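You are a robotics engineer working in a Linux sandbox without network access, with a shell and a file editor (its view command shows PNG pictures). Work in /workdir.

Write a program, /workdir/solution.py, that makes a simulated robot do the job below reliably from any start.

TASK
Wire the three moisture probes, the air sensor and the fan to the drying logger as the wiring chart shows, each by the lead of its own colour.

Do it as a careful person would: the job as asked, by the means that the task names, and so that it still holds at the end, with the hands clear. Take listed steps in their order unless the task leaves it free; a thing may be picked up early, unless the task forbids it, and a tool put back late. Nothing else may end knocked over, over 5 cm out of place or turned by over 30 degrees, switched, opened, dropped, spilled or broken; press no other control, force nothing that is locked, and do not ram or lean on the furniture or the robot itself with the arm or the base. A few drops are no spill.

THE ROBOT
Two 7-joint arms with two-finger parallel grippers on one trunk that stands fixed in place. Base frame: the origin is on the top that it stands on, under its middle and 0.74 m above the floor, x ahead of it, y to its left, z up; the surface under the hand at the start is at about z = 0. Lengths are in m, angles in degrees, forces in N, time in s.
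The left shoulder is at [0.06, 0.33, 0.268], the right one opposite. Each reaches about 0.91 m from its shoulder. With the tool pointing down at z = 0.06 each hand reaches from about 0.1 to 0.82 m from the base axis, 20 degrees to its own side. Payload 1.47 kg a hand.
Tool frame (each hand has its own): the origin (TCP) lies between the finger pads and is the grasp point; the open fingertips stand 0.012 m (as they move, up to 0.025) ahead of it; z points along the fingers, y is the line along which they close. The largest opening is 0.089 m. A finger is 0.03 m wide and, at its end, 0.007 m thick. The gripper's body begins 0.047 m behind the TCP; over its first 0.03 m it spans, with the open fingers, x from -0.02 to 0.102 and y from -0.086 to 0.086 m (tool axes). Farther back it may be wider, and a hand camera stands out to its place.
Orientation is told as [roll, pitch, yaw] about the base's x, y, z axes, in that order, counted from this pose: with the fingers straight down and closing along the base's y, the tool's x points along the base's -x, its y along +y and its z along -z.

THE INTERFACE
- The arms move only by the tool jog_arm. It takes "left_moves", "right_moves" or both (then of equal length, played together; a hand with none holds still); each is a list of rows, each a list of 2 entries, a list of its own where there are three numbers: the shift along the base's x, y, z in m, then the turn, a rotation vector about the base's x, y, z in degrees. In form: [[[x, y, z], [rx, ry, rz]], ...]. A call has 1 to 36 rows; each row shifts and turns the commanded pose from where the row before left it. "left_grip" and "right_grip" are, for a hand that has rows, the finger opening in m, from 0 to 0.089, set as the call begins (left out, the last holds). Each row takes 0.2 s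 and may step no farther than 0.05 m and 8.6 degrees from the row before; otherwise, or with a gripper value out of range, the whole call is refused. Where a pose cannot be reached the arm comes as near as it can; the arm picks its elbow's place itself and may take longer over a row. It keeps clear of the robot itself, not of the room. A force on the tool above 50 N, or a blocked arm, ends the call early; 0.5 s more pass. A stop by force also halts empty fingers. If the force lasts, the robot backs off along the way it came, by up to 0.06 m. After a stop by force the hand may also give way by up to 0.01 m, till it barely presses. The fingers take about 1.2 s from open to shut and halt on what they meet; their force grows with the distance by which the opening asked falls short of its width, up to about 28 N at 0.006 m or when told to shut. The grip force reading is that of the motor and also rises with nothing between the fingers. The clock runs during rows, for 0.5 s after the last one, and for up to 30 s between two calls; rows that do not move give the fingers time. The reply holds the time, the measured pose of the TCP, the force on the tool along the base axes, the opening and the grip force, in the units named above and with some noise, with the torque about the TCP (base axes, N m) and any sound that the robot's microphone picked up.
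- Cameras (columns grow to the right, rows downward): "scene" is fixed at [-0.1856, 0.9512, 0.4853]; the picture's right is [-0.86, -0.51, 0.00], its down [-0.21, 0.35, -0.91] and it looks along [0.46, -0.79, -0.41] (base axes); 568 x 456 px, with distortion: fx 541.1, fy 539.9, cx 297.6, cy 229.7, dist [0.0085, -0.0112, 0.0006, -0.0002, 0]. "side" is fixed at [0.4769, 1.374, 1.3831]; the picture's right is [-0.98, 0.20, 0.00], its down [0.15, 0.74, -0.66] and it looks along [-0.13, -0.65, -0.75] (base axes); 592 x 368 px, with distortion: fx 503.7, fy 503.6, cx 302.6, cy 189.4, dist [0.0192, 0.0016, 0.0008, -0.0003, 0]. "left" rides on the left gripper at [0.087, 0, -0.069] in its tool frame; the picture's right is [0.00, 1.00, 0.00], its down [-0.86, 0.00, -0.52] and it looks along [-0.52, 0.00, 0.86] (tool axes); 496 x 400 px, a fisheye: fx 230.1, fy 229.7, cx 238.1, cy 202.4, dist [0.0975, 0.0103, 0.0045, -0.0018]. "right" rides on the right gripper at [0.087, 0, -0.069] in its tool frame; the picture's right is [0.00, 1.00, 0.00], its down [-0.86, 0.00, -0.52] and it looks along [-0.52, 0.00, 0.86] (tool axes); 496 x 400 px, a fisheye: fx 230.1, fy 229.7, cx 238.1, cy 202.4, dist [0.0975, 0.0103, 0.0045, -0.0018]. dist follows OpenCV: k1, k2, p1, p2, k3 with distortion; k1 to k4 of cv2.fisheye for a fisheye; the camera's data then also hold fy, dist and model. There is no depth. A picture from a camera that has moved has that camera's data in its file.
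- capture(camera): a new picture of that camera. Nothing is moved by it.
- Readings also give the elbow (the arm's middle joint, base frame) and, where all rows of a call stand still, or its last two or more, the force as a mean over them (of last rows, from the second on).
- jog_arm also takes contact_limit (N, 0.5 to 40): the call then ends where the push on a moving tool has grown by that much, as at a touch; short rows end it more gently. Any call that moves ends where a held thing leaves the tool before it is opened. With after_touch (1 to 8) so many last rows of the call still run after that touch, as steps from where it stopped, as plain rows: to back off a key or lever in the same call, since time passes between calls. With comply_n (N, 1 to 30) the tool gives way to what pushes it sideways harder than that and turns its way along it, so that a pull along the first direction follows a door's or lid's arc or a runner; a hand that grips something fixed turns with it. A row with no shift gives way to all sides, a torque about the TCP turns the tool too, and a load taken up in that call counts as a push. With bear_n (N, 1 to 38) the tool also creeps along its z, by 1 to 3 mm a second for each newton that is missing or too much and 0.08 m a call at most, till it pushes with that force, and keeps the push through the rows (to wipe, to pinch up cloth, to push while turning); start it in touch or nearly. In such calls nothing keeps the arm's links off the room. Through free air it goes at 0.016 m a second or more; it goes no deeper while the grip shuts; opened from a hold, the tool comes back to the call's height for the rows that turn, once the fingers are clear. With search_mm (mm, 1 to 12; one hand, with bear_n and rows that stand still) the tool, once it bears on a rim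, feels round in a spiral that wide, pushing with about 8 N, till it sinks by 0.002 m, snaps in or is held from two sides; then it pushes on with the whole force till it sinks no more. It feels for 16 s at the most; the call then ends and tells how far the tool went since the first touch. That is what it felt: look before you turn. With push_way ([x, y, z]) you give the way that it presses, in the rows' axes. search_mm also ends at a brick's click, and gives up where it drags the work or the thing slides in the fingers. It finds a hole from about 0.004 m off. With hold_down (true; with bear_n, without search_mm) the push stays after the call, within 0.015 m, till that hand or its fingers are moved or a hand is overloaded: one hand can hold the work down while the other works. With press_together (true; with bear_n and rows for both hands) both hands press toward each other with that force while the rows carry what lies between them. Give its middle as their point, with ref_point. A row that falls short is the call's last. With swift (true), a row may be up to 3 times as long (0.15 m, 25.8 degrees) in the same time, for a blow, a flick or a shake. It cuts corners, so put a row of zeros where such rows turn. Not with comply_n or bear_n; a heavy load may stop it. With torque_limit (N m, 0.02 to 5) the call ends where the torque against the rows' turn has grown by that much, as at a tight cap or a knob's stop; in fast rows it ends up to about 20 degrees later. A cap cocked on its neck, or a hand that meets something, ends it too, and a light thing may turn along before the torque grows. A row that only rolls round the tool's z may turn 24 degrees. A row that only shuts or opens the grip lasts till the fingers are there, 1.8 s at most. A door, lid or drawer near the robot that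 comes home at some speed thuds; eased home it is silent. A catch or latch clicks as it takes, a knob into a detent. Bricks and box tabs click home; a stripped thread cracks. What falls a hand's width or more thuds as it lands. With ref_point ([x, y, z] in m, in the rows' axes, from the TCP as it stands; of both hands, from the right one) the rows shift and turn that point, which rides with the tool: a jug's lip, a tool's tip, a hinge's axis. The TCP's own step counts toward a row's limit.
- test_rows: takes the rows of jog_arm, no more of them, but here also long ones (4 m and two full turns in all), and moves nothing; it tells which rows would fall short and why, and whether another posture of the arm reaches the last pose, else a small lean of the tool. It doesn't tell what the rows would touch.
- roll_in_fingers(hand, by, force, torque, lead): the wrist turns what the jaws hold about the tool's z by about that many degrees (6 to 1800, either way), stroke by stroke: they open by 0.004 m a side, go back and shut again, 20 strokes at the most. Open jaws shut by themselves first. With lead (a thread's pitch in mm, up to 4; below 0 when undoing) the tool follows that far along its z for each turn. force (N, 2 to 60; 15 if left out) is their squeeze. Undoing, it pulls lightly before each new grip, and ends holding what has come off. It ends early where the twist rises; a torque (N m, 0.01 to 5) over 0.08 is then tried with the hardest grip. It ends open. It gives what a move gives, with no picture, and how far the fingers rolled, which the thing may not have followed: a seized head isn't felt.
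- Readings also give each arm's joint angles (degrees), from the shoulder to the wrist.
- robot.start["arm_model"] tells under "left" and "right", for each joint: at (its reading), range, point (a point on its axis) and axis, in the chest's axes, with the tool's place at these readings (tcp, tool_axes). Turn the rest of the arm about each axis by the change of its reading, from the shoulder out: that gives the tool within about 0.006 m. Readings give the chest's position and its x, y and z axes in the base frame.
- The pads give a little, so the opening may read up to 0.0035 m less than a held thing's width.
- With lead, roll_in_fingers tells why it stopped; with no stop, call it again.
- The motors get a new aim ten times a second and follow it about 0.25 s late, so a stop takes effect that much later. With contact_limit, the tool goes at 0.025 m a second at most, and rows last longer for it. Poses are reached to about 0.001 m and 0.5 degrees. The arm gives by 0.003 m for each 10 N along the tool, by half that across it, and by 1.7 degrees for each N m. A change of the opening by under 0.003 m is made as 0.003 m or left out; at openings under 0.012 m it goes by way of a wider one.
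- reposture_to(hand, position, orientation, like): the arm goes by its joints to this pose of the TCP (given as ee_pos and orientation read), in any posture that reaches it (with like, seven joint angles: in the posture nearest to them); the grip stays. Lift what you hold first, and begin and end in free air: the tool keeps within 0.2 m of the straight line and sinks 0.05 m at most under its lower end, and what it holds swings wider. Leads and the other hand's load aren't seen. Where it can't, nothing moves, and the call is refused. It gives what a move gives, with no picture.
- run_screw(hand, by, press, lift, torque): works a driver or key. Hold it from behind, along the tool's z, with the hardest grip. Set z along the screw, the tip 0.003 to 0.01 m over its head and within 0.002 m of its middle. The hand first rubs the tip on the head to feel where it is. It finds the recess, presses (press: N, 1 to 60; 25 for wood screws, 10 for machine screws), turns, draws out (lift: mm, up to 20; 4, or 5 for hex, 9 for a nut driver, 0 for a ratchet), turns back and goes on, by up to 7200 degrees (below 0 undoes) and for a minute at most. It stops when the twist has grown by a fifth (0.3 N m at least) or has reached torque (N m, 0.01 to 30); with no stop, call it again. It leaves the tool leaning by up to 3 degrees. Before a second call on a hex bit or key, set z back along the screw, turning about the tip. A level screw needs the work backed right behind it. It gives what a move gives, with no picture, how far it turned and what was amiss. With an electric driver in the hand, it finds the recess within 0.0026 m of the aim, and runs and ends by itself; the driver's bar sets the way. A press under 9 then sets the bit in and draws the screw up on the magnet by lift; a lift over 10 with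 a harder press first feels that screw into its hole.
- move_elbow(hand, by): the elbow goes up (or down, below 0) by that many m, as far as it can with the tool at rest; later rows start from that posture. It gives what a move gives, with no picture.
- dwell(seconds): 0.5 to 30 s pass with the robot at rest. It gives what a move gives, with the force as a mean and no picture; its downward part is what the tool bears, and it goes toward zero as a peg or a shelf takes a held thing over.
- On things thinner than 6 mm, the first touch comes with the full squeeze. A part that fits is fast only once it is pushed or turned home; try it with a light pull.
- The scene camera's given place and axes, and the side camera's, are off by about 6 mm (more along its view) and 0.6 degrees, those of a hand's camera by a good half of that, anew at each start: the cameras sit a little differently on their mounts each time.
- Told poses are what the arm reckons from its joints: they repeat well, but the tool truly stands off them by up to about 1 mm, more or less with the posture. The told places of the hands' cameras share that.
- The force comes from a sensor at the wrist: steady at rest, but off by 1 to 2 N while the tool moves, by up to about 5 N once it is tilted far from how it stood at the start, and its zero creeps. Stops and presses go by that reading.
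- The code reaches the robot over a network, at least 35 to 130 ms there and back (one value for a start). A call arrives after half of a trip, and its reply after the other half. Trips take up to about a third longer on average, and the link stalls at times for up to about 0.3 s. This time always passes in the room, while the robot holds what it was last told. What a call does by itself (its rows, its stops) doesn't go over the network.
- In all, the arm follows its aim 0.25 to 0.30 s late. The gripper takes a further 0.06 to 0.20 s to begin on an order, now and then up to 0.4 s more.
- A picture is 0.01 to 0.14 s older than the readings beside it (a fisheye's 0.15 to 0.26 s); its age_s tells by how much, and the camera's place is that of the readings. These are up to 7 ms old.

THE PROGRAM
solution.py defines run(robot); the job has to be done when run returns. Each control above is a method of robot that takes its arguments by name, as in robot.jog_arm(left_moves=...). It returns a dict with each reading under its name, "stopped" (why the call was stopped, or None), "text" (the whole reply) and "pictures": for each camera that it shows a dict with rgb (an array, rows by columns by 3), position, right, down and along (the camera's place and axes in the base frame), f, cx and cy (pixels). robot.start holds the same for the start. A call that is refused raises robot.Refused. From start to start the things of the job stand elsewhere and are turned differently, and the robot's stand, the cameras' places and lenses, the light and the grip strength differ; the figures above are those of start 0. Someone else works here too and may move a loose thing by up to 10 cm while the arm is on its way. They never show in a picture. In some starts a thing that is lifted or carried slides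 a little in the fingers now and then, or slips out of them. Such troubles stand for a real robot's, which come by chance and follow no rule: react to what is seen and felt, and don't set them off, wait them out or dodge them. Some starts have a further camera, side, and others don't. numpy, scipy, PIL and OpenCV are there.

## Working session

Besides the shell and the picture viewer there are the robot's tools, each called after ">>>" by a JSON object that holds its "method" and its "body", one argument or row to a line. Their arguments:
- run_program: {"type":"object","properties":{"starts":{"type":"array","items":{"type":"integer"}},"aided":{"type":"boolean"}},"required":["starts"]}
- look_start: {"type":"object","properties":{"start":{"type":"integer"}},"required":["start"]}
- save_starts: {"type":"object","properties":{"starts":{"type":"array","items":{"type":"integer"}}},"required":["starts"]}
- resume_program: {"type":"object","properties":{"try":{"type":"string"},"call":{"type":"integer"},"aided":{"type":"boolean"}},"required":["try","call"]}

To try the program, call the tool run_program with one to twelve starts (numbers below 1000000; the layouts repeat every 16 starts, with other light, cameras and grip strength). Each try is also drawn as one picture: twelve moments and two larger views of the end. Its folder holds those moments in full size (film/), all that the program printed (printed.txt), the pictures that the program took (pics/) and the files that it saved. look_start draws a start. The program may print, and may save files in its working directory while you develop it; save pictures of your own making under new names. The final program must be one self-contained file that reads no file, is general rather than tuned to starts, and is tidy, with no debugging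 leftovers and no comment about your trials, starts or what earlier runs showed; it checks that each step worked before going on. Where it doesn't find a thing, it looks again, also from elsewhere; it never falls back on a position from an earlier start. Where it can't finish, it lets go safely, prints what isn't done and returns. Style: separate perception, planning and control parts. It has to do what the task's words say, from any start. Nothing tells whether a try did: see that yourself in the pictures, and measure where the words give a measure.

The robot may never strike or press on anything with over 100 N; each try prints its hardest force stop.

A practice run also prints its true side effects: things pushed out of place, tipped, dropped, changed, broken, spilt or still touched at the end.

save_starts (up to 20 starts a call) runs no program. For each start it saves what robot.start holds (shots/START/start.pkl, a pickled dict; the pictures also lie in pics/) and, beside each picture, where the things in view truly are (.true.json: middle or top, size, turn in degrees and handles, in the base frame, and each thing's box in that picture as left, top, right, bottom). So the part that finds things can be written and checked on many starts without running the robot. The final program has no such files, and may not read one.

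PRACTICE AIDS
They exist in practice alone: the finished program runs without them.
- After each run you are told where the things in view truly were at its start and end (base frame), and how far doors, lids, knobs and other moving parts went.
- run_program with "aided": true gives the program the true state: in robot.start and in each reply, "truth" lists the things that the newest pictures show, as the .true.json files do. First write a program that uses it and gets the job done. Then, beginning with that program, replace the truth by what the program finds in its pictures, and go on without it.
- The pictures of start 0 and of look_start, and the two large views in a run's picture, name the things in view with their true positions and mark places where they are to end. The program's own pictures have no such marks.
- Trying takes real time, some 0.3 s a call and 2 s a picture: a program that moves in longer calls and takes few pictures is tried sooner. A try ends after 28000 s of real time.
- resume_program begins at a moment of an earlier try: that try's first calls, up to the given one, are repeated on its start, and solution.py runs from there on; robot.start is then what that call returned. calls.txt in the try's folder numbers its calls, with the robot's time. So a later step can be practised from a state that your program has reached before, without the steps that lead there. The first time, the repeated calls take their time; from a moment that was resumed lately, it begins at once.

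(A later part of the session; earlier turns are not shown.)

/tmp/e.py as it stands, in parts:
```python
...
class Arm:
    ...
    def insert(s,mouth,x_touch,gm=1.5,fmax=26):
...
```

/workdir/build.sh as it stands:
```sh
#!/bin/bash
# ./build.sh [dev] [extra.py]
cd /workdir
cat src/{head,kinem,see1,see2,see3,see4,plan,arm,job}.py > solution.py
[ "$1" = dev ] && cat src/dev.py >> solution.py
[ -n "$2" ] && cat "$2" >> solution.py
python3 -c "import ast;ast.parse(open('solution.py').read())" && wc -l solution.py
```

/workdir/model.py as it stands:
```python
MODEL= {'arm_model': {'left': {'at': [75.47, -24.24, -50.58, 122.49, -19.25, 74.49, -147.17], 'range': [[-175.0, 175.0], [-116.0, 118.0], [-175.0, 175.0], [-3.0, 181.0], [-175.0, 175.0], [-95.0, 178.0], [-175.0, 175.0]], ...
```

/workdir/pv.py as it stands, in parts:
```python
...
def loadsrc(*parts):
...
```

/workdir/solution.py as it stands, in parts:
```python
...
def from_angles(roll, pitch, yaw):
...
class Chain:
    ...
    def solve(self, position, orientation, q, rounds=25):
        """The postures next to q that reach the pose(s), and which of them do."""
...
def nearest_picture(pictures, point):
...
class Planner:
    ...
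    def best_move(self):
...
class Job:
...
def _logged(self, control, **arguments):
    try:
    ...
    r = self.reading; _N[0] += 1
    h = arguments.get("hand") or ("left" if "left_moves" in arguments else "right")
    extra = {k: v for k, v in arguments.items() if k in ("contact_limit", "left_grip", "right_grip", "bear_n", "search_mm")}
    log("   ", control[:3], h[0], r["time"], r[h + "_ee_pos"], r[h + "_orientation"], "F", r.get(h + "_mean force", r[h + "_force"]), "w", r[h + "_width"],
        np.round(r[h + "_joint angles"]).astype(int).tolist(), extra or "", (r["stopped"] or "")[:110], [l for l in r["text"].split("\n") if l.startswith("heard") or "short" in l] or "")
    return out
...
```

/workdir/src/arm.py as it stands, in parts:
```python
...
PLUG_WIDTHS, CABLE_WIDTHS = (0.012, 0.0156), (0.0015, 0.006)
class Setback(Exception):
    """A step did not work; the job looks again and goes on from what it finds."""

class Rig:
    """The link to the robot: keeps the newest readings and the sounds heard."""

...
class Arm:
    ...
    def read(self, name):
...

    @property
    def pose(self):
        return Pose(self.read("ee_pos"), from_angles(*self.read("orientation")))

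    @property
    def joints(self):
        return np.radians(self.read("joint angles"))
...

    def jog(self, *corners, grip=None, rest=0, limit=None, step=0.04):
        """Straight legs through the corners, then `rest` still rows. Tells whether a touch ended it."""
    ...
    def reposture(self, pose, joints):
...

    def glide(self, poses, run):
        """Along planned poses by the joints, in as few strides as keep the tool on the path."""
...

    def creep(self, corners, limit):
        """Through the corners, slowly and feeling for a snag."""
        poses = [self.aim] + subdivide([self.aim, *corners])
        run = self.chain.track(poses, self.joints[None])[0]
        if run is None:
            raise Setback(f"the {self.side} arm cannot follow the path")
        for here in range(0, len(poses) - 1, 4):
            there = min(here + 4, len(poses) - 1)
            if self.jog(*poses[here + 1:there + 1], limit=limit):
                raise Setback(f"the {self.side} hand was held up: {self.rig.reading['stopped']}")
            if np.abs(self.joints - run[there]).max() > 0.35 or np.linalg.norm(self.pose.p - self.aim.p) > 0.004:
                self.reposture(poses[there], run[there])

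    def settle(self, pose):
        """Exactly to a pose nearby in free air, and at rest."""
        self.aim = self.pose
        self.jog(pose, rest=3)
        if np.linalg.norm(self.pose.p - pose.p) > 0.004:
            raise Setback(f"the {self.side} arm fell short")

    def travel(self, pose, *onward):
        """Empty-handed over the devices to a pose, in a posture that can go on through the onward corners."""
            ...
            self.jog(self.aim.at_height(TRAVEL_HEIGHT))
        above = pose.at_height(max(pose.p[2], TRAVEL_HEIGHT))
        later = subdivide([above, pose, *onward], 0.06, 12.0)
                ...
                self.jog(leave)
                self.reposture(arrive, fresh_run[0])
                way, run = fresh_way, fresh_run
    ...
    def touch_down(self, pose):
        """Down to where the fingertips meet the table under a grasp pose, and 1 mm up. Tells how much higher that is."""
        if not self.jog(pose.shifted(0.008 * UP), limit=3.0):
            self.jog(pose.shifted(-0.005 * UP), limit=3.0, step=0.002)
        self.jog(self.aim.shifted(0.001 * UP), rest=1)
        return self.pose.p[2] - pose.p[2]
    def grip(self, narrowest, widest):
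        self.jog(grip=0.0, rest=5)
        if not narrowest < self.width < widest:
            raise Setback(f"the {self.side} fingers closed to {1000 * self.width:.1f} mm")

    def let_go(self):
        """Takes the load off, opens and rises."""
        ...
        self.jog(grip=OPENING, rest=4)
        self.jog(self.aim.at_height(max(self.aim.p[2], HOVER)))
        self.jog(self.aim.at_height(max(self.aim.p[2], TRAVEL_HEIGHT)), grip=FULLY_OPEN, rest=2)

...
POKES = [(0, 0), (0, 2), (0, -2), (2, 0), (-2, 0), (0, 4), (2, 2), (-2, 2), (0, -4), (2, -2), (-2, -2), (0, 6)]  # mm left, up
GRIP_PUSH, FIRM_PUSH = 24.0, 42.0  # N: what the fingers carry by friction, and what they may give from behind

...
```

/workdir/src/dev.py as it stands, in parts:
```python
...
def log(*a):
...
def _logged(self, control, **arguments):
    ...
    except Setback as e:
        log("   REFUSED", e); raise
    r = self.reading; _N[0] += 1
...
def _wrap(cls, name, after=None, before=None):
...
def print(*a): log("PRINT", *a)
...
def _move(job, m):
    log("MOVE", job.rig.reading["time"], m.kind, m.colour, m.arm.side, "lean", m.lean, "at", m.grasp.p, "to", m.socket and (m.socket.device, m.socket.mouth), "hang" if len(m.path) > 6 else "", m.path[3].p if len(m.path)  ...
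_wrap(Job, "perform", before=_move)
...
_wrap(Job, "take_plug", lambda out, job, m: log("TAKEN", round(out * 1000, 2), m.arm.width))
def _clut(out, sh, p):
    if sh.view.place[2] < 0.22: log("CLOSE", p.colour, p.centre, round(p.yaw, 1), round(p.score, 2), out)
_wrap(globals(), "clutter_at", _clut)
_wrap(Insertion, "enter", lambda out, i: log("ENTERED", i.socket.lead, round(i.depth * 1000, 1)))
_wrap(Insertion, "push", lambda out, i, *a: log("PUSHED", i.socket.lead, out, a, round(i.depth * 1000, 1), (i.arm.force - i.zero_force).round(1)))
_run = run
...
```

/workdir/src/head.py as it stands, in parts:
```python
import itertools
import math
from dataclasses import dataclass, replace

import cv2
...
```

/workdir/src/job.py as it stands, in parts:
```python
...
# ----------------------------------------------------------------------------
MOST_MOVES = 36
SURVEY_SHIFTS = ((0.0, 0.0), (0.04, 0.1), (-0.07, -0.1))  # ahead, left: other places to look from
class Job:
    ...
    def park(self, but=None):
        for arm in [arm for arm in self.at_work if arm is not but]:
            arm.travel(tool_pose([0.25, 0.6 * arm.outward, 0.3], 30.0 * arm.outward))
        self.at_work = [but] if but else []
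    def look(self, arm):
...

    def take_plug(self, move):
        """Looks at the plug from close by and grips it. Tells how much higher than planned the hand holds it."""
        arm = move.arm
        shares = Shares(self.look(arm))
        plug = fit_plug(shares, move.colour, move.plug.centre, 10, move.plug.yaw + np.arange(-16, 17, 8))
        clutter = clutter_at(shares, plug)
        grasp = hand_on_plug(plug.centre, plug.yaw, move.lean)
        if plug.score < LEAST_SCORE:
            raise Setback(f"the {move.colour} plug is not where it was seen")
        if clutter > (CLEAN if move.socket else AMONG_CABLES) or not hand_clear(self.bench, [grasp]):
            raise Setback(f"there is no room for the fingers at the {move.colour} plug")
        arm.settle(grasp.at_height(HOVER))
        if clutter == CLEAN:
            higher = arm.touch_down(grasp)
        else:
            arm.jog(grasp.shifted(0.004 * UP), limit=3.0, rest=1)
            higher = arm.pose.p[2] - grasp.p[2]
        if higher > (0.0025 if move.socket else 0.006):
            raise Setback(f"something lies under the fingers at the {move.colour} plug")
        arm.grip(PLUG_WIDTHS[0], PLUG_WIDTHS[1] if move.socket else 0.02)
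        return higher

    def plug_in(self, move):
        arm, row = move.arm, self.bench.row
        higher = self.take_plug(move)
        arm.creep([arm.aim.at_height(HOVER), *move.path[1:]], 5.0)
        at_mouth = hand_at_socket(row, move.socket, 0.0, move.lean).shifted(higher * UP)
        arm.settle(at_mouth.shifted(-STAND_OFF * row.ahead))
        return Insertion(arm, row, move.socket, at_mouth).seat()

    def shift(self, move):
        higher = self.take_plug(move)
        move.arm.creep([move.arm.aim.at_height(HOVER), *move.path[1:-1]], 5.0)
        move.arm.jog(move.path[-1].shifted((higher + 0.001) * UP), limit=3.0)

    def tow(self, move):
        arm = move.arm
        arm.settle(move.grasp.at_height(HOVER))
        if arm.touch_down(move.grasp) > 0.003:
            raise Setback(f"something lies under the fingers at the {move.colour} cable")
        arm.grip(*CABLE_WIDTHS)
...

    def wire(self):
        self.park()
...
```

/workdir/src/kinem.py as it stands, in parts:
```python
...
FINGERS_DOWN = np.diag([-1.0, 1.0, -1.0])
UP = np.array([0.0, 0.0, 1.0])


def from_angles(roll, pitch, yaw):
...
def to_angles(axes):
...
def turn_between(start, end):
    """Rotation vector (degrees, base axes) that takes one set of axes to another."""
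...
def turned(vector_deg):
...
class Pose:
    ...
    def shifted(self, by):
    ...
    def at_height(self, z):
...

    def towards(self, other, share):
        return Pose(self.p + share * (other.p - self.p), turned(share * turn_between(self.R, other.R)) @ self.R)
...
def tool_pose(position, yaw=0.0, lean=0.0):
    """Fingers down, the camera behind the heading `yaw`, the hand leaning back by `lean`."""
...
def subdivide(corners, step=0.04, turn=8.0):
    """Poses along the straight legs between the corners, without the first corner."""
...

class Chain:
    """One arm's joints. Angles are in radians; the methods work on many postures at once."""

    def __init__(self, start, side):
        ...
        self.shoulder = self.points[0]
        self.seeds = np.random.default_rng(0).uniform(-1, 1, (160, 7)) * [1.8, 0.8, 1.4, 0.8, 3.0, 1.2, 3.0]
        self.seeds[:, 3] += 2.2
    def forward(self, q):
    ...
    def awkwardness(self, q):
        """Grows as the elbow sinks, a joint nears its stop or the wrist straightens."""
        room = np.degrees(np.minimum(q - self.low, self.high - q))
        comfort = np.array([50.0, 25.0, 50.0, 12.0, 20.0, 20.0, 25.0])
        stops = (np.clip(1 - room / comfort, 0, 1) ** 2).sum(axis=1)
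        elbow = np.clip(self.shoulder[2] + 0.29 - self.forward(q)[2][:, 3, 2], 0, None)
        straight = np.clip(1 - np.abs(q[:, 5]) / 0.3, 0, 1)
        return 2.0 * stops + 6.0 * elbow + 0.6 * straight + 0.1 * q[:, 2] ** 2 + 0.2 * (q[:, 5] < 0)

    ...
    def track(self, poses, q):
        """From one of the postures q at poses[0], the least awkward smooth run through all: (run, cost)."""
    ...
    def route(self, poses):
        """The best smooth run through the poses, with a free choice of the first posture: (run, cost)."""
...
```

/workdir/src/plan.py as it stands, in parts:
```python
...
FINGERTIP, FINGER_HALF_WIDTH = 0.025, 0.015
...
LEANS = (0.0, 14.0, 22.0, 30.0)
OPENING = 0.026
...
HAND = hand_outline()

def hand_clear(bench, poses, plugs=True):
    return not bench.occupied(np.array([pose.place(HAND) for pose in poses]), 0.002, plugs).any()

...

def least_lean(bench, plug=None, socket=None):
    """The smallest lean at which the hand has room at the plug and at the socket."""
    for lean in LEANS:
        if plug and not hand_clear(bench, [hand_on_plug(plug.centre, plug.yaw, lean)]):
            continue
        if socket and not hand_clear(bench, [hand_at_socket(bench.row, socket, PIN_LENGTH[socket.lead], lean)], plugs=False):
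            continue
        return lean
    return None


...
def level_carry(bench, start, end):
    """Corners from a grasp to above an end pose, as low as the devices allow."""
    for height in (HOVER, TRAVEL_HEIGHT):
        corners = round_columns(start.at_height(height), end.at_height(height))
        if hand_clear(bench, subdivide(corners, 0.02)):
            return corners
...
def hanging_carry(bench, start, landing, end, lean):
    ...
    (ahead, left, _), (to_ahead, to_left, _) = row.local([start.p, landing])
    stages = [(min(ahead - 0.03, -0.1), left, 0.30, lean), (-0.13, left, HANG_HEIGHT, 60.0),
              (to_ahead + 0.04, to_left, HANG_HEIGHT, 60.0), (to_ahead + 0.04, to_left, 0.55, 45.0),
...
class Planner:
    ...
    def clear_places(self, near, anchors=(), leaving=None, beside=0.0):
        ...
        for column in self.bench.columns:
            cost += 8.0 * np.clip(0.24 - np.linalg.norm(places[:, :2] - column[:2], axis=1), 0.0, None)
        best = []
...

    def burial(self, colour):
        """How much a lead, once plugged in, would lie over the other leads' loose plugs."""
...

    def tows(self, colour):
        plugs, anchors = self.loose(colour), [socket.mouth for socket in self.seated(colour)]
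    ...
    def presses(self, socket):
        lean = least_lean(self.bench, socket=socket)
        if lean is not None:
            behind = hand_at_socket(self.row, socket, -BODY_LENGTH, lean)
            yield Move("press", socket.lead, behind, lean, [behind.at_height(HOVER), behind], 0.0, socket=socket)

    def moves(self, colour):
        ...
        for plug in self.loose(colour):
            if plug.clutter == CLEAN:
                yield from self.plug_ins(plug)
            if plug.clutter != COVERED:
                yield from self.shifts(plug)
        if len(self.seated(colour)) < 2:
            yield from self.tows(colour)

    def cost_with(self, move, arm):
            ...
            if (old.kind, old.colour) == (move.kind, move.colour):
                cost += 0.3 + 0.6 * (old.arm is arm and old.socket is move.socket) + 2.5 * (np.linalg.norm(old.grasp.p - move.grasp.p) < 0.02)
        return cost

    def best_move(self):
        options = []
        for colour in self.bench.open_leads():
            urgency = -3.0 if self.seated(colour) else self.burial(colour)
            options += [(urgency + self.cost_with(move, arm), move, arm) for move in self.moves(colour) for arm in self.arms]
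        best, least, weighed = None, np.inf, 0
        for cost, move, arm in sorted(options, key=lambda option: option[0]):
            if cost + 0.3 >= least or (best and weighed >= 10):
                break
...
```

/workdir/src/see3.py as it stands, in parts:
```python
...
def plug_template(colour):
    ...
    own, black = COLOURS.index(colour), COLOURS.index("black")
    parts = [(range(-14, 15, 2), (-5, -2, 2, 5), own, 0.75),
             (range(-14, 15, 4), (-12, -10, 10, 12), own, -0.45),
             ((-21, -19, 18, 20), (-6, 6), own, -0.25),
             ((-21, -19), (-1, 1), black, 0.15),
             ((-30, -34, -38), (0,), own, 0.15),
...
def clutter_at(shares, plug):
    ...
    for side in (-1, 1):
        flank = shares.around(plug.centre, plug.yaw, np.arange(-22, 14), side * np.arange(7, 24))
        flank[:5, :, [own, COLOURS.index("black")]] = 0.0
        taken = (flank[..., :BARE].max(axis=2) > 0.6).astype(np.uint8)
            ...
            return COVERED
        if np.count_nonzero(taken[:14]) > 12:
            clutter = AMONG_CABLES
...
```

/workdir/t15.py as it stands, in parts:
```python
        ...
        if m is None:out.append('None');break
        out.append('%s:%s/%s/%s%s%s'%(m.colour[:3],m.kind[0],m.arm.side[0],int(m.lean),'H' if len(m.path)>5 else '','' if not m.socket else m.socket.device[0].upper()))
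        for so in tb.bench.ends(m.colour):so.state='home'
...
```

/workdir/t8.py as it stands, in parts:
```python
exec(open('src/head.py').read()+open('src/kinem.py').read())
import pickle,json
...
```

```bash
cd /workdir && cp -r src src_012 && python3 - <<'E'
import re
def sub(f,a,b):
    s=open(f).read();assert s.count(a)==1,(f,a,s.count(a));open(f,'w').write(s.replace(a,b))
k='src/kinem.py'
sub(k,'''class Chain:
    """One arm's''','''def distances(points, start, end):
    """From points to the line between start and end."""
    share = np.clip((points - start) @ (end - start) / np.sum((end - start) ** 2), 0.0, 1.0)
    return np.linalg.norm(points - start - share[..., None] * (end - start), axis=-1)


class Chain:
    """One arm's''')
sub(k,'''        self.seeds = np.random''','''        other = self.shoulder * [1, -1, 1]
        self.poles = [(self.shoulder * [1, 1, 0], self.shoulder + 0.03 * UP), (other * [1, 1, 0], other),  # the columns
                      (other, other + [0.05, 0.09 * np.sign(other[1]), 0.29]),  # the parked arm
                      (np.array([-0.1, 0.0, 0.0]), np.array([-0.2, 0.0, 0.9]))]  # the mast
        self.seeds = np.random''')
sub(k,'''        """Grows as the elbow sinks, a joint nears its stop or the wrist straightens."""
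''','''        """Grows as the elbow sinks, a joint nears its stop or the wrist straightens or nears the robot itself."""
        p, R, points, _ = self.forward(q)
''')
sub(k,'''self.forward(q)[2][:, 3, 2], 0, None)''','''points[:, 3, 2], 0, None)
        wrist = np.stack([points[:, 4], p - WRIST_TO_TCP * R[:, :, 2]])
        crowding = np.clip(0.225 - np.min([distances(wrist, *pole) for pole in self.poles], axis=(0, 1)), 0, None) / 0.045''')
sub(k,'''0.6 * straight + 0.1''','''0.6 * straight + crowding ** 2 + 0.1''')
sub(k,'''UP = np.array([0.0, 0.0, 1.0])
''','''UP = np.array([0.0, 0.0, 1.0])
WRIST_TO_TCP = 0.247
''')
s='src/see3.py'
sub(s,'''    parts = [(range(-14, 15, 2), (-5, -2, 2, 5), own, 0.75),
             (range(-14, 15, 4), (-12, -10, 10, 12), own, -0.45),
             ((-21, -19, 18, 20), (-6, 6), own, -0.25),
             ((-21, -19), (-1, 1), black, 0.15),''','''    parts = [(range(-13, 16, 2), (-5, -2, 2, 5), own, 0.75),
             (range(-13, 16, 4), (-12, -10, 10, 12), own, -0.45),
             ((-20, -18, 19, 21), (-6, 6), own, -0.25),
             ((-20, -18), (-1, 1), black, 0.15),''')
sub(s,'''np.arange(-22, 14), side * np.arange(7, 24))
        flank[:5, :, [own''','''np.arange(-19, 13), side * np.arange(7, 24))
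        flank[:5, :, [own''')
sub(s,'''taken[:14]) > 12''','''taken[:13]) > 12''')

p='src/plan.py'
sub(p,'''    """Corners from a grasp to above an end pose, as low as the devices allow."""
    for height in (HOVER, TRAVEL_HEIGHT):
''','''    """Corners from a grasp to above an end pose: low on a short way, and on a long one with the cable lifted."""
    for height in (HOVER, TRAVEL_HEIGHT)[int(np.linalg.norm((end.p - start.p)[:2]) > 0.14):]:
''')
sub(p,'''        corners = round_columns(start.at_height(height), end.at_height(height))
        if hand_clear(bench, subdivide(corners, 0.02)):''','''        corners = [start.at_height(HOVER), *round_columns(start.at_height(height), end.at_height(height)), end.at_height(HOVER)]
        if hand_clear(bench, subdivide(corners, 0.02)):''')
sub(p,'''(min(ahead - 0.03, -0.1), left, 0.30, lean)''','''(np.clip(ahead - 0.03, -0.16, -0.1), left, 0.30, lean)''')
sub(p,'''def least_lean(''','''def hand_behind_plug(row, socket, lean):
    """The pose of hand_at_socket for no depth, lowered till the fingers' front corners meet the back of the body."""
    corner = 2 * FINGER_HALF_WIDTH * math.sin(math.radians(lean)) + 0.001 - BODY_RADIUS
    return hand_at_socket(row, socket, 0.0, lean).shifted(-max(0.0, corner + 0.002) * UP)


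def least_lean(''')
sub(p,'''def least_lean(bench, plug=None, socket=None):
    """The smallest lean at which the hand has room at the plug and at the socket."""
    for lean in LEANS:
        if plug and not hand_clear(bench, [hand_on_plug(plug.centre, plug.yaw, lean)]):
            continue
        if socket and not hand_clear(bench, [hand_at_socket(bench.row, socket, PIN_LENGTH[socket.lead], lean)], plugs=False):
            continue
        return lean
    return None
''','''def least_lean(bench, plug=None, socket=None, short_by=0.0):
    """The smallest lean at which the hand has room at the plug and at the socket."""
    for lean in LEANS:
        if plug and not hand_clear(bench, [hand_on_plug(plug.centre, plug.yaw, lean)]):
            continue
        if socket and not hand_clear(bench, [hand_at_socket(bench.row, socket, PIN_LENGTH[socket.lead] - short_by, lean)], plugs=False):
            continue
        return lean
    return None
''')
a=open(p).read()
i,j=a.index('    def burial('),a.index('    def tows(')
a=a[:i]+'''    def burial(self, colour, earlier):
        """How hard a lead would be to take up once the earlier ones lie across the table."""
        spans = [sorted(self.bench.left_of(socket.mouth) for socket in self.bench.ends(other)) for other in earlier]
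        depths = [plug.clutter + sum(low - 0.02 < self.bench.left_of(plug.centre) < high + 0.02 for low, high in spans)
                  for plug in self.loose(colour)] or [len(earlier) / 2]
        return 0.5 * sum(depths) + 2.0 * min(depths)

    def urgencies(self):
        """For each open lead, what it costs to take it first. One that is half plugged in goes before all others."""
        costs = {}
        for order in itertools.permutations(self.bench.open_leads()):
            cost = sum(self.burial(colour, order[:k]) for k, colour in enumerate(order))
            costs[order[0]] = min(cost, costs.get(order[0], np.inf))
        return {colour: -6.0 if self.seated(colour) else cost - min(costs.values()) for colour, cost in costs.items()}

    def plug_ins(self, plug):
        partners = [other for other in self.loose(plug.colour) if other is not plug]
        for socket, far_socket in itertools.permutations(self.bench.ends(plug.colour)):
            lean = least_lean(self.bench, plug, socket)
            if socket.state != "empty" or lean is None:
                continue
            grasp, ready = hand_on_plug(plug.centre, plug.yaw, lean), hand_at_socket(self.row, socket, -STAND_OFF, lean)
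            way = np.linalg.norm(socket.mouth - plug.centre)
            ways = []
            if far_socket.state != "empty":
                ways.append((level_carry(self.bench, grasp, ready), 0.0))
            elif partners and np.linalg.norm(partners[0].centre - socket.mouth) < LEAD_REACH:
                hemmed_in = partners[0].clutter + 2 * (least_lean(self.bench, partners[0]) is None)
                ways.append((level_carry(self.bench, grasp, ready), 0.7 * hemmed_in + way + np.linalg.norm(far_socket.mouth - partners[0].centre)))
            if far_socket.state == "empty":
                for landing, litter in self.clear_places(far_socket.mouth, [socket.mouth], plug.colour, 0.09):
                    ways.append((hanging_carry(self.bench, grasp, landing, ready, lean), 0.5 + 0.5 * litter))
            for path, cost in ways:
                if path:
                    yield Move("plug in", plug.colour, grasp, lean, path + [ready], cost + 0.3 * way + lean / 100 + plug.clutter, plug, socket)

    def layings(self, colour, start, lean):
        """Ways from a pose to lay a held plug on a clear place, near by or near its socket: (corners, cost)."""
        target = min((socket.mouth for socket in self.bench.ends(colour) if socket.state == "empty"),
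                     key=lambda mouth: np.linalg.norm(mouth - start.p))
        anchors = [socket.mouth for socket in self.seated(colour)]
        for near in (start.p * [1, 1, 0], target):
            for place, litter in self.clear_places(near, anchors):
                down = hand_on_plug(place, self.row.yaw, lean)
                path = level_carry(self.bench, start, down)
                if path and hand_clear(self.bench, [down]):
                    yield path + [down], 0.5 * litter + 2.0 * np.linalg.norm(place - target)

    def shifts(self, plug):
        lean = least_lean(self.bench, plug)
        if lean is not None:
            grasp = hand_on_plug(plug.centre, plug.yaw, lean)
            for path, cost in self.layings(plug.colour, grasp, lean):
                yield Move("shift", plug.colour, grasp, lean, path, 2.2 + cost + 4.0 * (plug.clutter == COVERED), plug)

'''+a[j:]
open(p,'w').write(a)
sub(p,'''        lean = least_lean(self.bench, socket=socket)
        if lean is not None:
            behind = hand_at_socket(self.row, socket, -BODY_LENGTH, lean)
''','''        lean = least_lean(self.bench, socket=socket, short_by=BODY_LENGTH - FINGER_GAP)
        if lean is not None:
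            behind = hand_behind_plug(self.row, socket, lean).shifted(-BODY_LENGTH * self.row.ahead)
''')
sub(p,'''            if plug.clutter == CLEAN:
                yield from self.plug_ins(plug)
            if plug.clutter != COVERED:
                yield from self.shifts(plug)
''','''            if plug.clutter != COVERED:
                yield from self.plug_ins(plug)
            yield from self.shifts(plug)
''')
sub(p,'''                cost += 0.3 + 0.6 * (old.arm is arm and old.socket is move.socket) + 2.5 * (np.linalg.norm(old.grasp.p - move.grasp.p) < 0.02)
''','''                same_arm, same_place = old.arm is arm, np.linalg.norm(old.grasp.p - move.grasp.p) < 0.02
                cost += 0.3 + 0.6 * (same_arm and old.socket is move.socket) + same_place * (2.5 if same_arm else 1.5)
''')
sub(p,'''        for colour in self.bench.open_leads():
            urgency = -3.0 if self.seated(colour) else self.burial(colour)
''','''        for colour, urgency in self.urgencies().items():
''')
sub(p,"0.24 - np.linalg.norm(places[:, :2]","0.27 - np.linalg.norm(places[:, :2]")
sub(p,"weighed >= 10","weighed >= 14")
E
sed -n '/def clear_places/,/return best/p' src/plan.py | head -3
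```

```text
    def clear_places(self, near, anchors=(), leaving=None, beside=0.0):
        """The best few places for a plug: free, near a point, in a hand's room and within the lead's reach of the anchors."""
        places, litter = self.table.litter(leaving)
```

```bash
cd /workdir && python3 - <<'E'
def sub(f,a,b):
    s=open(f).read();assert s.count(a)==1,(f,a,s.count(a));open(f,'w').write(s.replace(a,b))
def cut(f,a,b,new):
    s=open(f).read();i=s.index(a);j=s.index(b,i) if b else len(s);open(f,'w').write(s[:i]+new+s[j:])
p='src/plan.py'
sub(p,'''        corners = [start.at_height(HOVER), *round_columns(start.at_height(height), end.at_height(height)), end.at_height(HOVER)]
''','''        corners = [start.raised_to(HOVER), *round_columns(start.raised_to(height), end.at_height(height)), end.at_height(HOVER)]
''')
sub('src/kinem.py','''    def towards(self''','''    def raised_to(self, z):
        return self.at_height(max(z, self.p[2]))

    def towards(self''')
a='src/arm.py'
sub(a,'''class Rig:''','''class Snag(Setback):
    """What the hand carries is caught on something."""


class Rig:''')
sub(a,'''    def glide(self''','''    def swing(self, pose, joints, halvings=2):
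        """To a quite different posture, high in free air; by way of the postures in between where it is too far at once."""
        try:
            self.reposture(pose, joints)
        except Setback:
            between = (self.joints + joints) / 2
            (p,), (R,), _, _ = self.chain.forward(between[None])
            if not halvings or self.rig.reading["stopped"] or p[2] < 0.3 or p[0] > 0.55:
                raise
            self.swing(Pose(p, R), between, halvings - 1)
            self.swing(pose, joints, halvings - 1)

    def glide(self''')
cut(a,'    def creep(','    def settle(','''    def creep(self, corners, limit):
        """Through the corners, slowly and feeling for a snag."""
        poses = [self.aim] + subdivide([self.aim, *corners])
        run = self.chain.track(poses, self.joints[None])[0]
        for here in range(0, len(poses) - 1, 4):
            there = min(here + 4, len(poses) - 1)
            if self.jog(*poses[here + 1:there + 1], limit=limit):
                raise Snag(f"the {self.side} hand was held up: {self.rig.reading['stopped']}")
            if run is not None and (np.abs(self.joints - run[there]).max() > 0.35 or self.shortfall > 0.004):
                with suppress(Setback):
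                    self.reposture(poses[there], run[there])
            self.check_arrival(0.02)

    def check_arrival(self, tolerance=0.004):
        if self.shortfall > tolerance:
            self.aim = self.pose
            raise Setback(f"the {self.side} arm fell short")

''')
sub(a,'''        if np.linalg.norm(self.pose.p - pose.p) > 0.004:
            raise Setback(f"the {self.side} arm fell short")

    def travel''','''        self.check_arrival()

    def travel''')
sub(a,'''    def jog(self, *corners''','''    @property
    def shortfall(self):
        return np.linalg.norm(self.pose.p - self.aim.p)

    def jog(self, *corners''')
sub(a,"above = pose.at_height(max(pose.p[2], TRAVEL_HEIGHT))","above = pose.raised_to(TRAVEL_HEIGHT)")
sub(a,"self.reposture(arrive, fresh_run[0])","self.swing(arrive, fresh_run[0])")
sub(a,'''            self.jog(pose.shifted(-0.005 * UP), limit=3.0, step=0.002)
''','''            self.check_arrival()
            self.jog(pose.shifted(-0.005 * UP), limit=3.0, step=0.002)
''')
sub(a,'''        self.jog(self.aim.at_height(max(self.aim.p[2], HOVER)))
        self.jog(self.aim.at_height(max(self.aim.p[2], TRAVEL_HEIGHT)), grip''','''        self.jog(self.aim.raised_to(HOVER))
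        self.jog(self.aim.raised_to(TRAVEL_HEIGHT), grip''')
cut(a,'GRIP_PUSH, FIRM_PUSH =',None,'''ENTRY_PUSH, GRIP_PUSH, FIRM_PUSH = 15.0, 24.0, 42.0  # N: to enter, with the fingers on the body, and from behind it


class Insertion:
    """Feels a plug into its socket and keeps the socket's state. `at_mouth` is the tool's pose with the pin's tip at the mouth."""

    def __init__(self, arm, row, socket, at_mouth):
        self.arm, self.row, self.socket, self.at_mouth = arm, row, socket, at_mouth
        self.pin = PIN_LENGTH[socket.lead]
        self.sounds_before = len(arm.rig.sounds)
        self.take_zero()

    def take_zero(self):
        self.zero_force, self.zero_torque = self.arm.force, self.arm.read("torque")

    @property
    def depth(self):
        return (self.arm.pose.p - self.at_mouth.p) @ self.row.ahead

    @property
    def load(self):
        return (self.zero_force - self.arm.force) @ self.row.ahead

    @property
    def snapped(self):
        return any("snap" in sound for sound in self.arm.rig.sounds[self.sounds_before:])

    def at_depth(self, depth):
        return self.arm.pose.shifted((depth - self.depth) * self.row.ahead)

    def enter(self):
        """Pokes round the expected place till the pin's tip goes in."""
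        arm, ahead, entered = self.arm, self.row.ahead, 0.4 * self.pin
        for left, up in POKES:
            spot = self.at_mouth.shifted((left * self.row.left + up * UP) / 1000)
            if arm.jog(spot.shifted(-0.005 * ahead), limit=4.0, step=0.004, rest=3):
                break
            self.take_zero()
            arm.jog(spot.shifted(entered * ahead), limit=4.0, step=0.001)
            if arm.width < PLUG_WIDTHS[0]:
                break
            self.push(ENTRY_PUSH, entered)
            if self.depth > entered or self.snapped:
                return
            arm.jog(self.at_depth(-0.005))
        arm.jog(self.at_depth(-STAND_OFF))
        raise Setback(f"the {self.socket.lead} plug did not find its socket")

    def push(self, most_force, most_depth):
        """Pushes straight in, giving way sideways, till the plug snaps home or a limit is reached."""
        arm, ahead = self.arm, self.row.ahead
        arm.jog(rest=3)
        for _ in range(60):
            if self.snapped:
                arm.jog(arm.aim.shifted(0.0015 * ahead), rest=3)
            if self.snapped or self.load > most_force or self.depth > most_depth:
                return
            pose, force = arm.pose, arm.force - self.zero_force
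            sideways = force + self.load * ahead
            lever = pose.p - self.socket.mouth - 0.3 * self.pin * ahead
            moment = arm.read("torque") - self.zero_torque + np.cross(lever, force)
            turn = 1.5 * (moment - (moment @ ahead) * ahead) + 0.5 * turn_between(pose.R, self.at_mouth.R)
            advance = min(0.002, 0.0005 + 0.00025 * (most_force - self.load)) * (np.linalg.norm(sideways) < 1.5)
            shift = advance * ahead + 0.00035 * sideways + np.cross(np.radians(turn), lever)
            if arm.jog(Pose(arm.aim.p + shift, turned(turn) @ arm.aim.R), rest=3):
                return

    def push_from_behind(self):
        """With the fingers round the cable, pushes on the back of the plug's body."""
        arm, butting = self.arm, self.pin - BODY_LENGTH + FINGER_GAP
        arm.jog(grip=0.0095, rest=6)
        self.take_zero()
        arm.jog(self.at_depth(butting), limit=4.0, step=0.0015)
        self.push(FIRM_PUSH, butting + 0.004)
        if self.snapped or (self.load > GRIP_PUSH and self.depth > butting - 0.0005):
            self.socket.state = "home"
        elif self.load < 4.0:
            self.socket.state = "empty"
        arm.jog(self.at_depth(self.depth - 0.002))

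    def seat(self, behind):
        """The held plug from in front of the socket to home. `behind` stands for at_mouth where the grip is too weak for that."""
        arm = self.arm
        self.enter()
        self.socket.state = "partly"
        self.push(GRIP_PUSH, self.pin + 0.0025)
        arm.jog(arm.pose, rest=1)
        arm.jog(grip=OPENING, rest=4)
        if self.snapped:
            self.socket.state = "home"
            return
        self.at_mouth = behind
        arm.jog(self.at_depth(-BODY_LENGTH), behind.shifted(-BODY_LENGTH * self.row.ahead), limit=4.0)
        self.push_from_behind()
''')
sub('src/head.py','import math\n','import math\nfrom contextlib import suppress\n')
j='src/job.py'
sub(j,"tool_pose([0.25, 0.6 * arm.outward, 0.3], 30.0 * arm.outward)","tool_pose([COLUMN_LANE, 0.82 * arm.outward, 0.26], 10.0 * arm.outward)")
sub(j,"MOST_MOVES = 36","MOST_MOVES = 40")
cut(j,'    def take_plug(','    def wire(','''    def take_plug(self, move):
        """Looks at the plug from close by and grips it. Tells how much higher than planned the hand holds it."""
        arm = move.arm
        plug = fit_plug(Shares(self.look(arm)), move.colour, move.plug.centre, 10, move.plug.yaw + np.arange(-16, 17, 8))
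        grasp = hand_on_plug(plug.centre, plug.yaw, move.lean)
        if plug.score < LEAST_SCORE or not hand_clear(self.bench, [grasp], margin=0.0):
            raise Setback(f"the {move.colour} plug is not where it was seen")
        arm.settle(grasp.at_height(HOVER))
        higher = arm.touch_down(grasp)
        if higher > 0.008:
            raise Setback(f"something lies under the fingers at the {move.colour} plug")
        arm.grip(PLUG_WIDTHS[0], 0.02)
        return higher

    def lay(self, arm, down):
        """Carries what the hand holds to a place on the table."""
        arm.creep(level_carry(self.bench, arm.aim, down) or [arm.aim.raised_to(TRAVEL_HEIGHT), down.at_height(TRAVEL_HEIGHT)], 5.0)
        arm.touch_down(down)

    def plug_in(self, move):
        arm, row = move.arm, self.bench.row
        higher = self.take_plug(move)
        if higher > 0.0025 or arm.width > PLUG_WIDTHS[1]:
            raise Setback(f"the {move.colour} plug is not held squarely")
        arm.creep([arm.aim.at_height(HOVER), *move.path[1:]], 5.0)
        at_mouth = hand_at_socket(row, move.socket, 0.0, move.lean).shifted(higher * UP)
        arm.settle(at_mouth.shifted(-STAND_OFF * row.ahead))
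        Insertion(arm, row, move.socket, at_mouth).seat(hand_behind_plug(row, move.socket, move.lean))

    def shift(self, move):
        self.take_plug(move)
        self.lay(move.arm, move.path[-1])

    def tow(self, move):
        arm = move.arm
        arm.settle(move.grasp.at_height(HOVER))
        if arm.touch_down(move.grasp) > 0.003:
            raise Setback(f"something lies under the fingers at the {move.colour} cable")
        arm.grip(*CABLE_WIDTHS)
        arm.creep(move.path, 4.0)

    def press(self, move):
        arm, row = move.arm, self.bench.row
        if arm.jog(move.grasp, limit=3.0, rest=3):
            raise Setback(f"something is in the way behind the {move.colour} plug")
        arm.check_arrival()
        Insertion(arm, row, move.socket, hand_behind_plug(row, move.socket, move.lean)).push_from_behind()

    def put_down(self, move, snagged):
        """Lays whatever the hand still holds on the table: on a clear place, right below or where it came from."""
        arm, row = move.arm, self.bench.row
        places = [move.grasp]
        places.insert(0, tool_pose(row.point(min(row.local(arm.aim.p)[0], -0.1), self.bench.left_of(arm.aim.p), move.grasp.p[2]),
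                                   to_angles(arm.aim.R)[2], move.lean))
        if move.plug and not snagged:
            places[:0] = Planner(self.table, self.arms, self.tried).laying_places(arm, move)[:2]
        for place in places:
            with suppress(Setback):
                if arm.holds_something:
                    self.lay(arm, place)
                return

    def perform(self, move):
        arm = move.arm
        try:
            self.park(but=arm)
            arm.jog(grip=OPENING, rest=1)
            arm.travel(move.grasp.at_height(HOVER), move.grasp, *move.path)
            {"plug in": self.plug_in, "shift": self.shift, "tow": self.tow, "press": self.press}[move.kind](move)
        except Setback as setback:
            print(f"Trying again: {setback}.")
            if arm.holds_something and (move.socket is None or move.socket.state == "empty"):
                self.put_down(move, isinstance(setback, Snag))
        if move.socket is None or move.socket.state != "home":
            self.tried.append(move)
        arm.let_go()

''')
sub(a,'''    @property
    def force(self)''','''    @property
    def holds_something(self):
        return CABLE_WIDTHS[0] < self.width < OPENING - 0.002

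    @property
    def force(self)''')
sub(p,'''def hand_clear(bench, poses, plugs=True):
    return not bench.occupied(np.array([pose.place(HAND) for pose in poses]), 0.002, plugs).any()''','''def hand_clear(bench, poses, plugs=True, margin=0.003):
    return not bench.occupied(np.array([pose.place(HAND) for pose in poses]), margin, plugs).any()''')
sub(p,'''    def shifts(self''','''    def laying_places(self, arm, move):
        """Where an arm can lay the plug that it holds, the best place first."""
        options = [(cost + arm.chain.track([arm.aim] + subdivide([arm.aim, *path], 0.06, 12.0), arm.joints[None])[1], path[-1])
                   for path, cost in self.layings(move.colour, arm.aim, move.lean)]
        return [place for cost, place in sorted(options, key=lambda option: option[0]) if np.isfinite(cost)]

    def shifts(self''')
d='src/dev.py'
cut(d,'def _clut','_wrap(Insertion, "enter"','''def _fit(out, sh, *a):
    if sh.view.place[2] < 0.22: log("CLOSE", out.colour, out.centre, round(out.yaw, 1), round(out.score, 2), clutter_at(sh, out))
_wrap(globals(), "fit_plug", _fit)
''')
sub(d,'log("PUSHED", i.socket.lead, out, a,','log("PUSHED" if a[0] > 20 else "POKED", i.socket.lead, i.snapped, a,')
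sub(d,'''"hang" if len(m.path) > 6 else "", m.path[3].p if len(m.path) > 6 else m.path[-1].p)''','''"hang" if max(c.p[2] for c in m.path) > 0.6 else "", m.path[3].p if max(c.p[2] for c in m.path) > 0.6 else m.path[-1].p)''')
sub(d,'log("   REFUSED", e); raise','log("   REFUSED", e, np.round(arguments.get("position", 0), 3), np.round(arguments.get("like", 0))); raise')
E
sed -i "s/'H' if len(m.path)>5 else ''/'H' if max(c.p[2] for c in m.path)>.6 else ''/" t15.py
./build.sh dev && (for g in "0 1 2 3" "4 5 6 7" "8 9 10 11" "12 13 14 15"; do python3 t15.py $g & done; wait)
```

```text
1533 solution.py
8 bla:p/r/0HL whi:p/l/0L blu:p/l/0B red:p/l/0HL yel:p/r/0HL 20
9 whi:p/l/0L blu:p/l/0B red:p/l/0HL bla:p/l/14HL yel:p/l/0HL 20
10 red:p/l/0L bla:p/l/0L whi:p/l/0L blu:p/l/0B yel:p/l/0HL 12
11 bla:p/r/0L whi:p/r/0L blu:p/l/0B red:p/r/0L yel:p/r/0HL 20
12 bla:p/r/0L blu:p/l/0B whi:p/r/0L red:p/l/0L yel:p/r/14L 15
13 bla:p/l/0HL whi:p/l/0L blu:p/l/0B red:p/l/0L yel:p/l/0HL 14
14 bla:p/r/22B whi:p/r/0L blu:p/r/0B red:p/r/0HL yel:p/r/0HL 35
15 bla:p/r/0L whi:p/l/0L red:p/l/0HL blu:p/l/14B yel:p/r/0HL 11
0 bla:p/l/0L whi:p/l/0L blu:p/l/0B red:p/l/0L yel:t/r/0 12
1 whi:p/l/0L blu:p/l/0B red:p/r/0HL bla:p/r/0L yel:p/r/0HL 19
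2 bla:p/r/0L whi:p/r/0L blu:p/l/0B red:p/r/0L yel:p/r/0L 30
3 bla:p/r/0L whi:p/r/0L blu:p/l/0B red:p/r/0L yel:p/r/0HL 15
4 bla:p/r/0L whi:p/l/0L blu:p/l/0B red:p/r/0L yel:p/r/0L 12
5 bla:p/r/0L whi:p/r/0L blu:p/l/0B red:p/r/0HL yel:p/r/0L 22
6 bla:p/r/0L whi:p/l/0L red:p/l/0HL blu:p/l/0B yel:t/r/0 18
7 bla:p/l/0HL whi:p/l/0L blu:p/l/0B red:p/l/0HL yel:p/r/22HL 26
```

```bash
cd /workdir && python3 - <<'E'
exec(open('/dev/stdin').read()) if False else None
def sub(f,a,b):
    s=open(f).read();assert s.count(a)==1,(f,a,s.count(a));open(f,'w').write(s.replace(a,b))
def cut(f,a,b,new):
    s=open(f).read();i=s.index(a);j=s.index(b,i) if b else len(s);open(f,'w').write(s[:i]+new+s[j:])
j='src/job.py'
cut(j,'    def put_down(','    def perform(','''    def put_down(self, move, snagged):
        """Lays what the hand holds on the table: on a clear place, else right below or where it came from."""
        arm = move.arm
        if move.plug and not snagged:
            for place in Planner(self.table, self.arms, self.tried).laying_places(arm, move)[:2]:
                with suppress(Setback):
                    return self.lay(arm, place)
        below = tool_pose([*arm.aim.p[:2], move.grasp.p[2]], to_angles(arm.aim.R)[2], move.lean)
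        for place in (below, below.shifted(-0.06 * self.bench.row.ahead), move.grasp):
            with suppress(Setback):
                if hand_clear(self.bench, subdivide([arm.aim, place.at_height(arm.aim.p[2]), place]), margin=0.0):
                    arm.jog(place.at_height(arm.aim.p[2]), limit=5.0)
                    if arm.touch_down(place) < 0.04:
                        return

''')
sub('src/arm.py','''        if not narrowest < self.width < widest:
            raise Setback(f"the {self.side} fingers closed to {1000 * self.width:.1f} mm")''','''        width = self.width
        if not narrowest < width < widest:
            self.jog(grip=OPENING, rest=4)
            raise Setback(f"the {self.side} fingers closed to {1000 * width:.1f} mm")''')
open('ed.py','w').write('''def sub(f,a,b):
    f='src/%s.py'%f;s=open(f).read();assert s.count(a)==1,(f,a,s.count(a));open(f,'w').write(s.replace(a,b))
def cut(f,a,b,new):
    f='src/%s.py'%f;s=open(f).read();i=s.index(a);j=s.index(b,i) if b else len(s);open(f,'w').write(s[:i]+new+s[j:])
''')
E
cat > t17.py <<'E'
import sys;L=sys.argv[1:];sys.argv=sys.argv[:1]
from t15 import *
for s in map(int,L):
    tb=table(s);P=Planner(tb,arms,[]);U=P.urgencies();print(s,U)
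    for c in U:
        ms=list(P.moves(c));ms.sort(key=lambda m:m.cost);m=ms[0]
        h=m.grasp.at_height(HOVER)
        print('  ',c,[(p.centre[:2].round(2).tolist(),p.clutter,least_lean(tb.bench,p)) for p in P.loose(c)],m.kind,round(m.cost,2),[round(P.cost_with(m,a)+a.chain.route([h]+subdivide([h,m.grasp,*m.path],.06,12.))[1],2) for a in arms])
E
python3 t17.py 1 6 | sed 's/np.float64//g'
```

```text
1 {'red': (0.5), 'blue': (3.0), 'yellow': (0.5), 'white': (0.0), 'black': (0.5)}
   red [([0.34, -0.03], 0, 0.0), ([0.33, -0.15], 0, 0.0)] plug in 0.67 [(0.82), (0.82)]
   blue [([0.33, 0.33], 0, 0.0), ([0.35, 0.45], 0, 0.0)] plug in 0.48 [(1.06), inf]
   yellow [([0.33, -0.29], 0, 0.0), ([0.31, -0.42], 0, 0.0)] plug in 0.75 [(inf), (inf)]
   white [([0.29, 0.24], 0, 0.0), ([0.26, 0.12], 0, 0.0)] plug in 0.73 [(0.94), (1.16)]
   black [([0.3, -0.1], 0, 0.0), ([0.27, -0.22], 0, 0.0)] plug in 0.31 [(0.71), (0.37)]
6 {'red': (2.5), 'blue': (5.0), 'yellow': (3.0), 'white': (0.5), 'black': (0.0)}
   red [([0.29, -0.05], 1, 0.0), ([0.29, 0.07], 0, 0.0)] plug in 0.9 [(1.46), inf]
   blue [([0.33, 0.44], 0, 0.0), ([0.31, 0.32], 0, 0.0)] plug in 0.48 [(1.09), inf]
   yellow [([0.35, -0.37], 0, 14.0), ([0.39, -0.25], 0, 30.0)] plug in 1.08 [inf, (2.09)]
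   white [([0.3, 0.24], 0, 0.0), ([0.34, 0.12], 0, 0.0)] plug in 0.68 [(0.85), (1.18)]
   black [([0.34, -0.01], 0, 0.0), ([0.38, -0.13], 0, 22.0)] plug in 0.33 [(0.65), (0.43)]
```

```bash
cd /workdir && python3 - <<'E'
from ed import *
cut('plan','    def burial(','    def urgencies(','''    def burial(self, colour, earlier):
        """How hard a lead would be to take up once the earlier ones are plugged in."""
        def covers(other, plug):
            mouths = [socket.mouth for socket in self.bench.ends(other)]
            low, high = sorted(map(self.bench.left_of, mouths))
            return (int(low - 0.02 < self.bench.left_of(plug.centre) < high + 0.02)
                    + sum(np.linalg.norm(mouth - plug.centre) < 0.09 for mouth in mouths))

        depths = [plug.clutter + sum(covers(other, plug) for other in earlier) for plug in self.loose(colour)] or [len(earlier) / 2]
        return 0.5 * sum(depths) + 2.0 * min(depths)

''')
E
cat > t18.py <<'E'
# control flow against a kinematic stand-in
import sys;sys.argv=sys.argv[:1]
from t15 import *
loadsrc('see1','see2','see3','see4','plan','arm','job')
class Fake:
    class Refused(Exception):pass
    def __init__(s):
        s.c={h:Chain(MODEL,h) for h in('left','right')};s.q={h:s.c[h].rest[None].copy() for h in s.c};s.w={h:.089 for h in s.c};s.n=0;s.stop=None
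        s.start=dict(MODEL,**s.r())
    def P(s,h):
        p,R,_,_=s.c[h].forward(s.q[h]);return Pose(p[0],R[0])
    def r(s,stopped=None):
        d=dict(text='',stopped=stopped)
        for h in s.c:
            P=s.P(h);d.update({h+'_ee_pos':P.p,h+'_orientation':to_angles(P.R),h+'_force':[0,0,0],h+'_torque':[0,0,0],h+'_width':s.w[h],h+'_joint angles':np.degrees(s.q[h][0])})
        return d
    def jog_arm(s,contact_limit=None,**k):
        h='left' if 'left_moves' in k else 'right';P=s.P(h)
        if h+'_grip' in k:s.w[h]=k[h+'_grip'] or s.shut
        for a,b in k[h+'_moves']:
            P=Pose(P.p+a,turned(b)@P.R);s.q[h]=s.c[h].solve(P.p,P.R,s.q[h])[0]
            if s.stop and contact_limit==5 and P.p[2]>s.stop:s.stop=None;return s.r('snag')
        return s.r()
    def reposture_to(s,hand,position,orientation,like):
        s.q[hand]=s.c[hand].solve(np.array(position),from_angles(*orientation),np.radians([like]))[0];return s.r()
for shut,stop in((.0144,None),(.018,None),(.0144,.5),(.0144,.08),(.001,None)):
    f=Fake();f.shut,f.stop=shut,stop;j=Job(f);j.table=tb=table(8);j.bench=tb.bench
    m=Planner(tb,j.arms,[]).best_move();j.look=lambda arm:nearest_picture(tb.pictures,m.plug.centre).view
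    lg=m.arm.let_go;m.arm.let_go=lambda:(print('let go at',m.arm.pose.p),lg())
    j.perform(m);print(m.kind,m.colour,m.socket.state)
m.socket.state='partly';m=Planner(tb,j.arms,[]).best_move();j.perform(m);print(m.kind,m.socket.state)
E
python3 t18.py; python3 t15.py 6 10 0; ./build.sh dev; python3 -m pyflakes solution.py 2>&1 | head
```

```text
let go at [ 0.3589 -0.0884  0.0638]
plug in black empty
Trying again: the black plug is not held squarely.
let go at [ 0.276  -0.1101  0.022 ]
plug in black empty
Trying again: the right hand was held up: snag.
let go at [ 0.258  -0.1666  0.022 ]
plug in black empty
Trying again: the right hand was held up: snag.
let go at [ 0.2651 -0.1665  0.022 ]
plug in black empty
Trying again: the right fingers closed to 1.0 mm.
let go at [ 0.2651 -0.1665  0.022 ]
plug in black empty
let go at [ 0.359  -0.0881  0.0637]
press empty
6 bla:p/r/0L whi:p/l/0L red:p/l/0HL blu:p/l/0B yel:t/r/0 7
10 red:p/l/0L bla:p/l/0L whi:p/l/0L blu:p/l/0B yel:p/l/0HL 5
0 bla:p/l/0L whi:p/l/0L blu:p/l/0B red:p/l/0L yel:t/r/0 5
1540 solution.py
python3.13: No module named pyflakes
```

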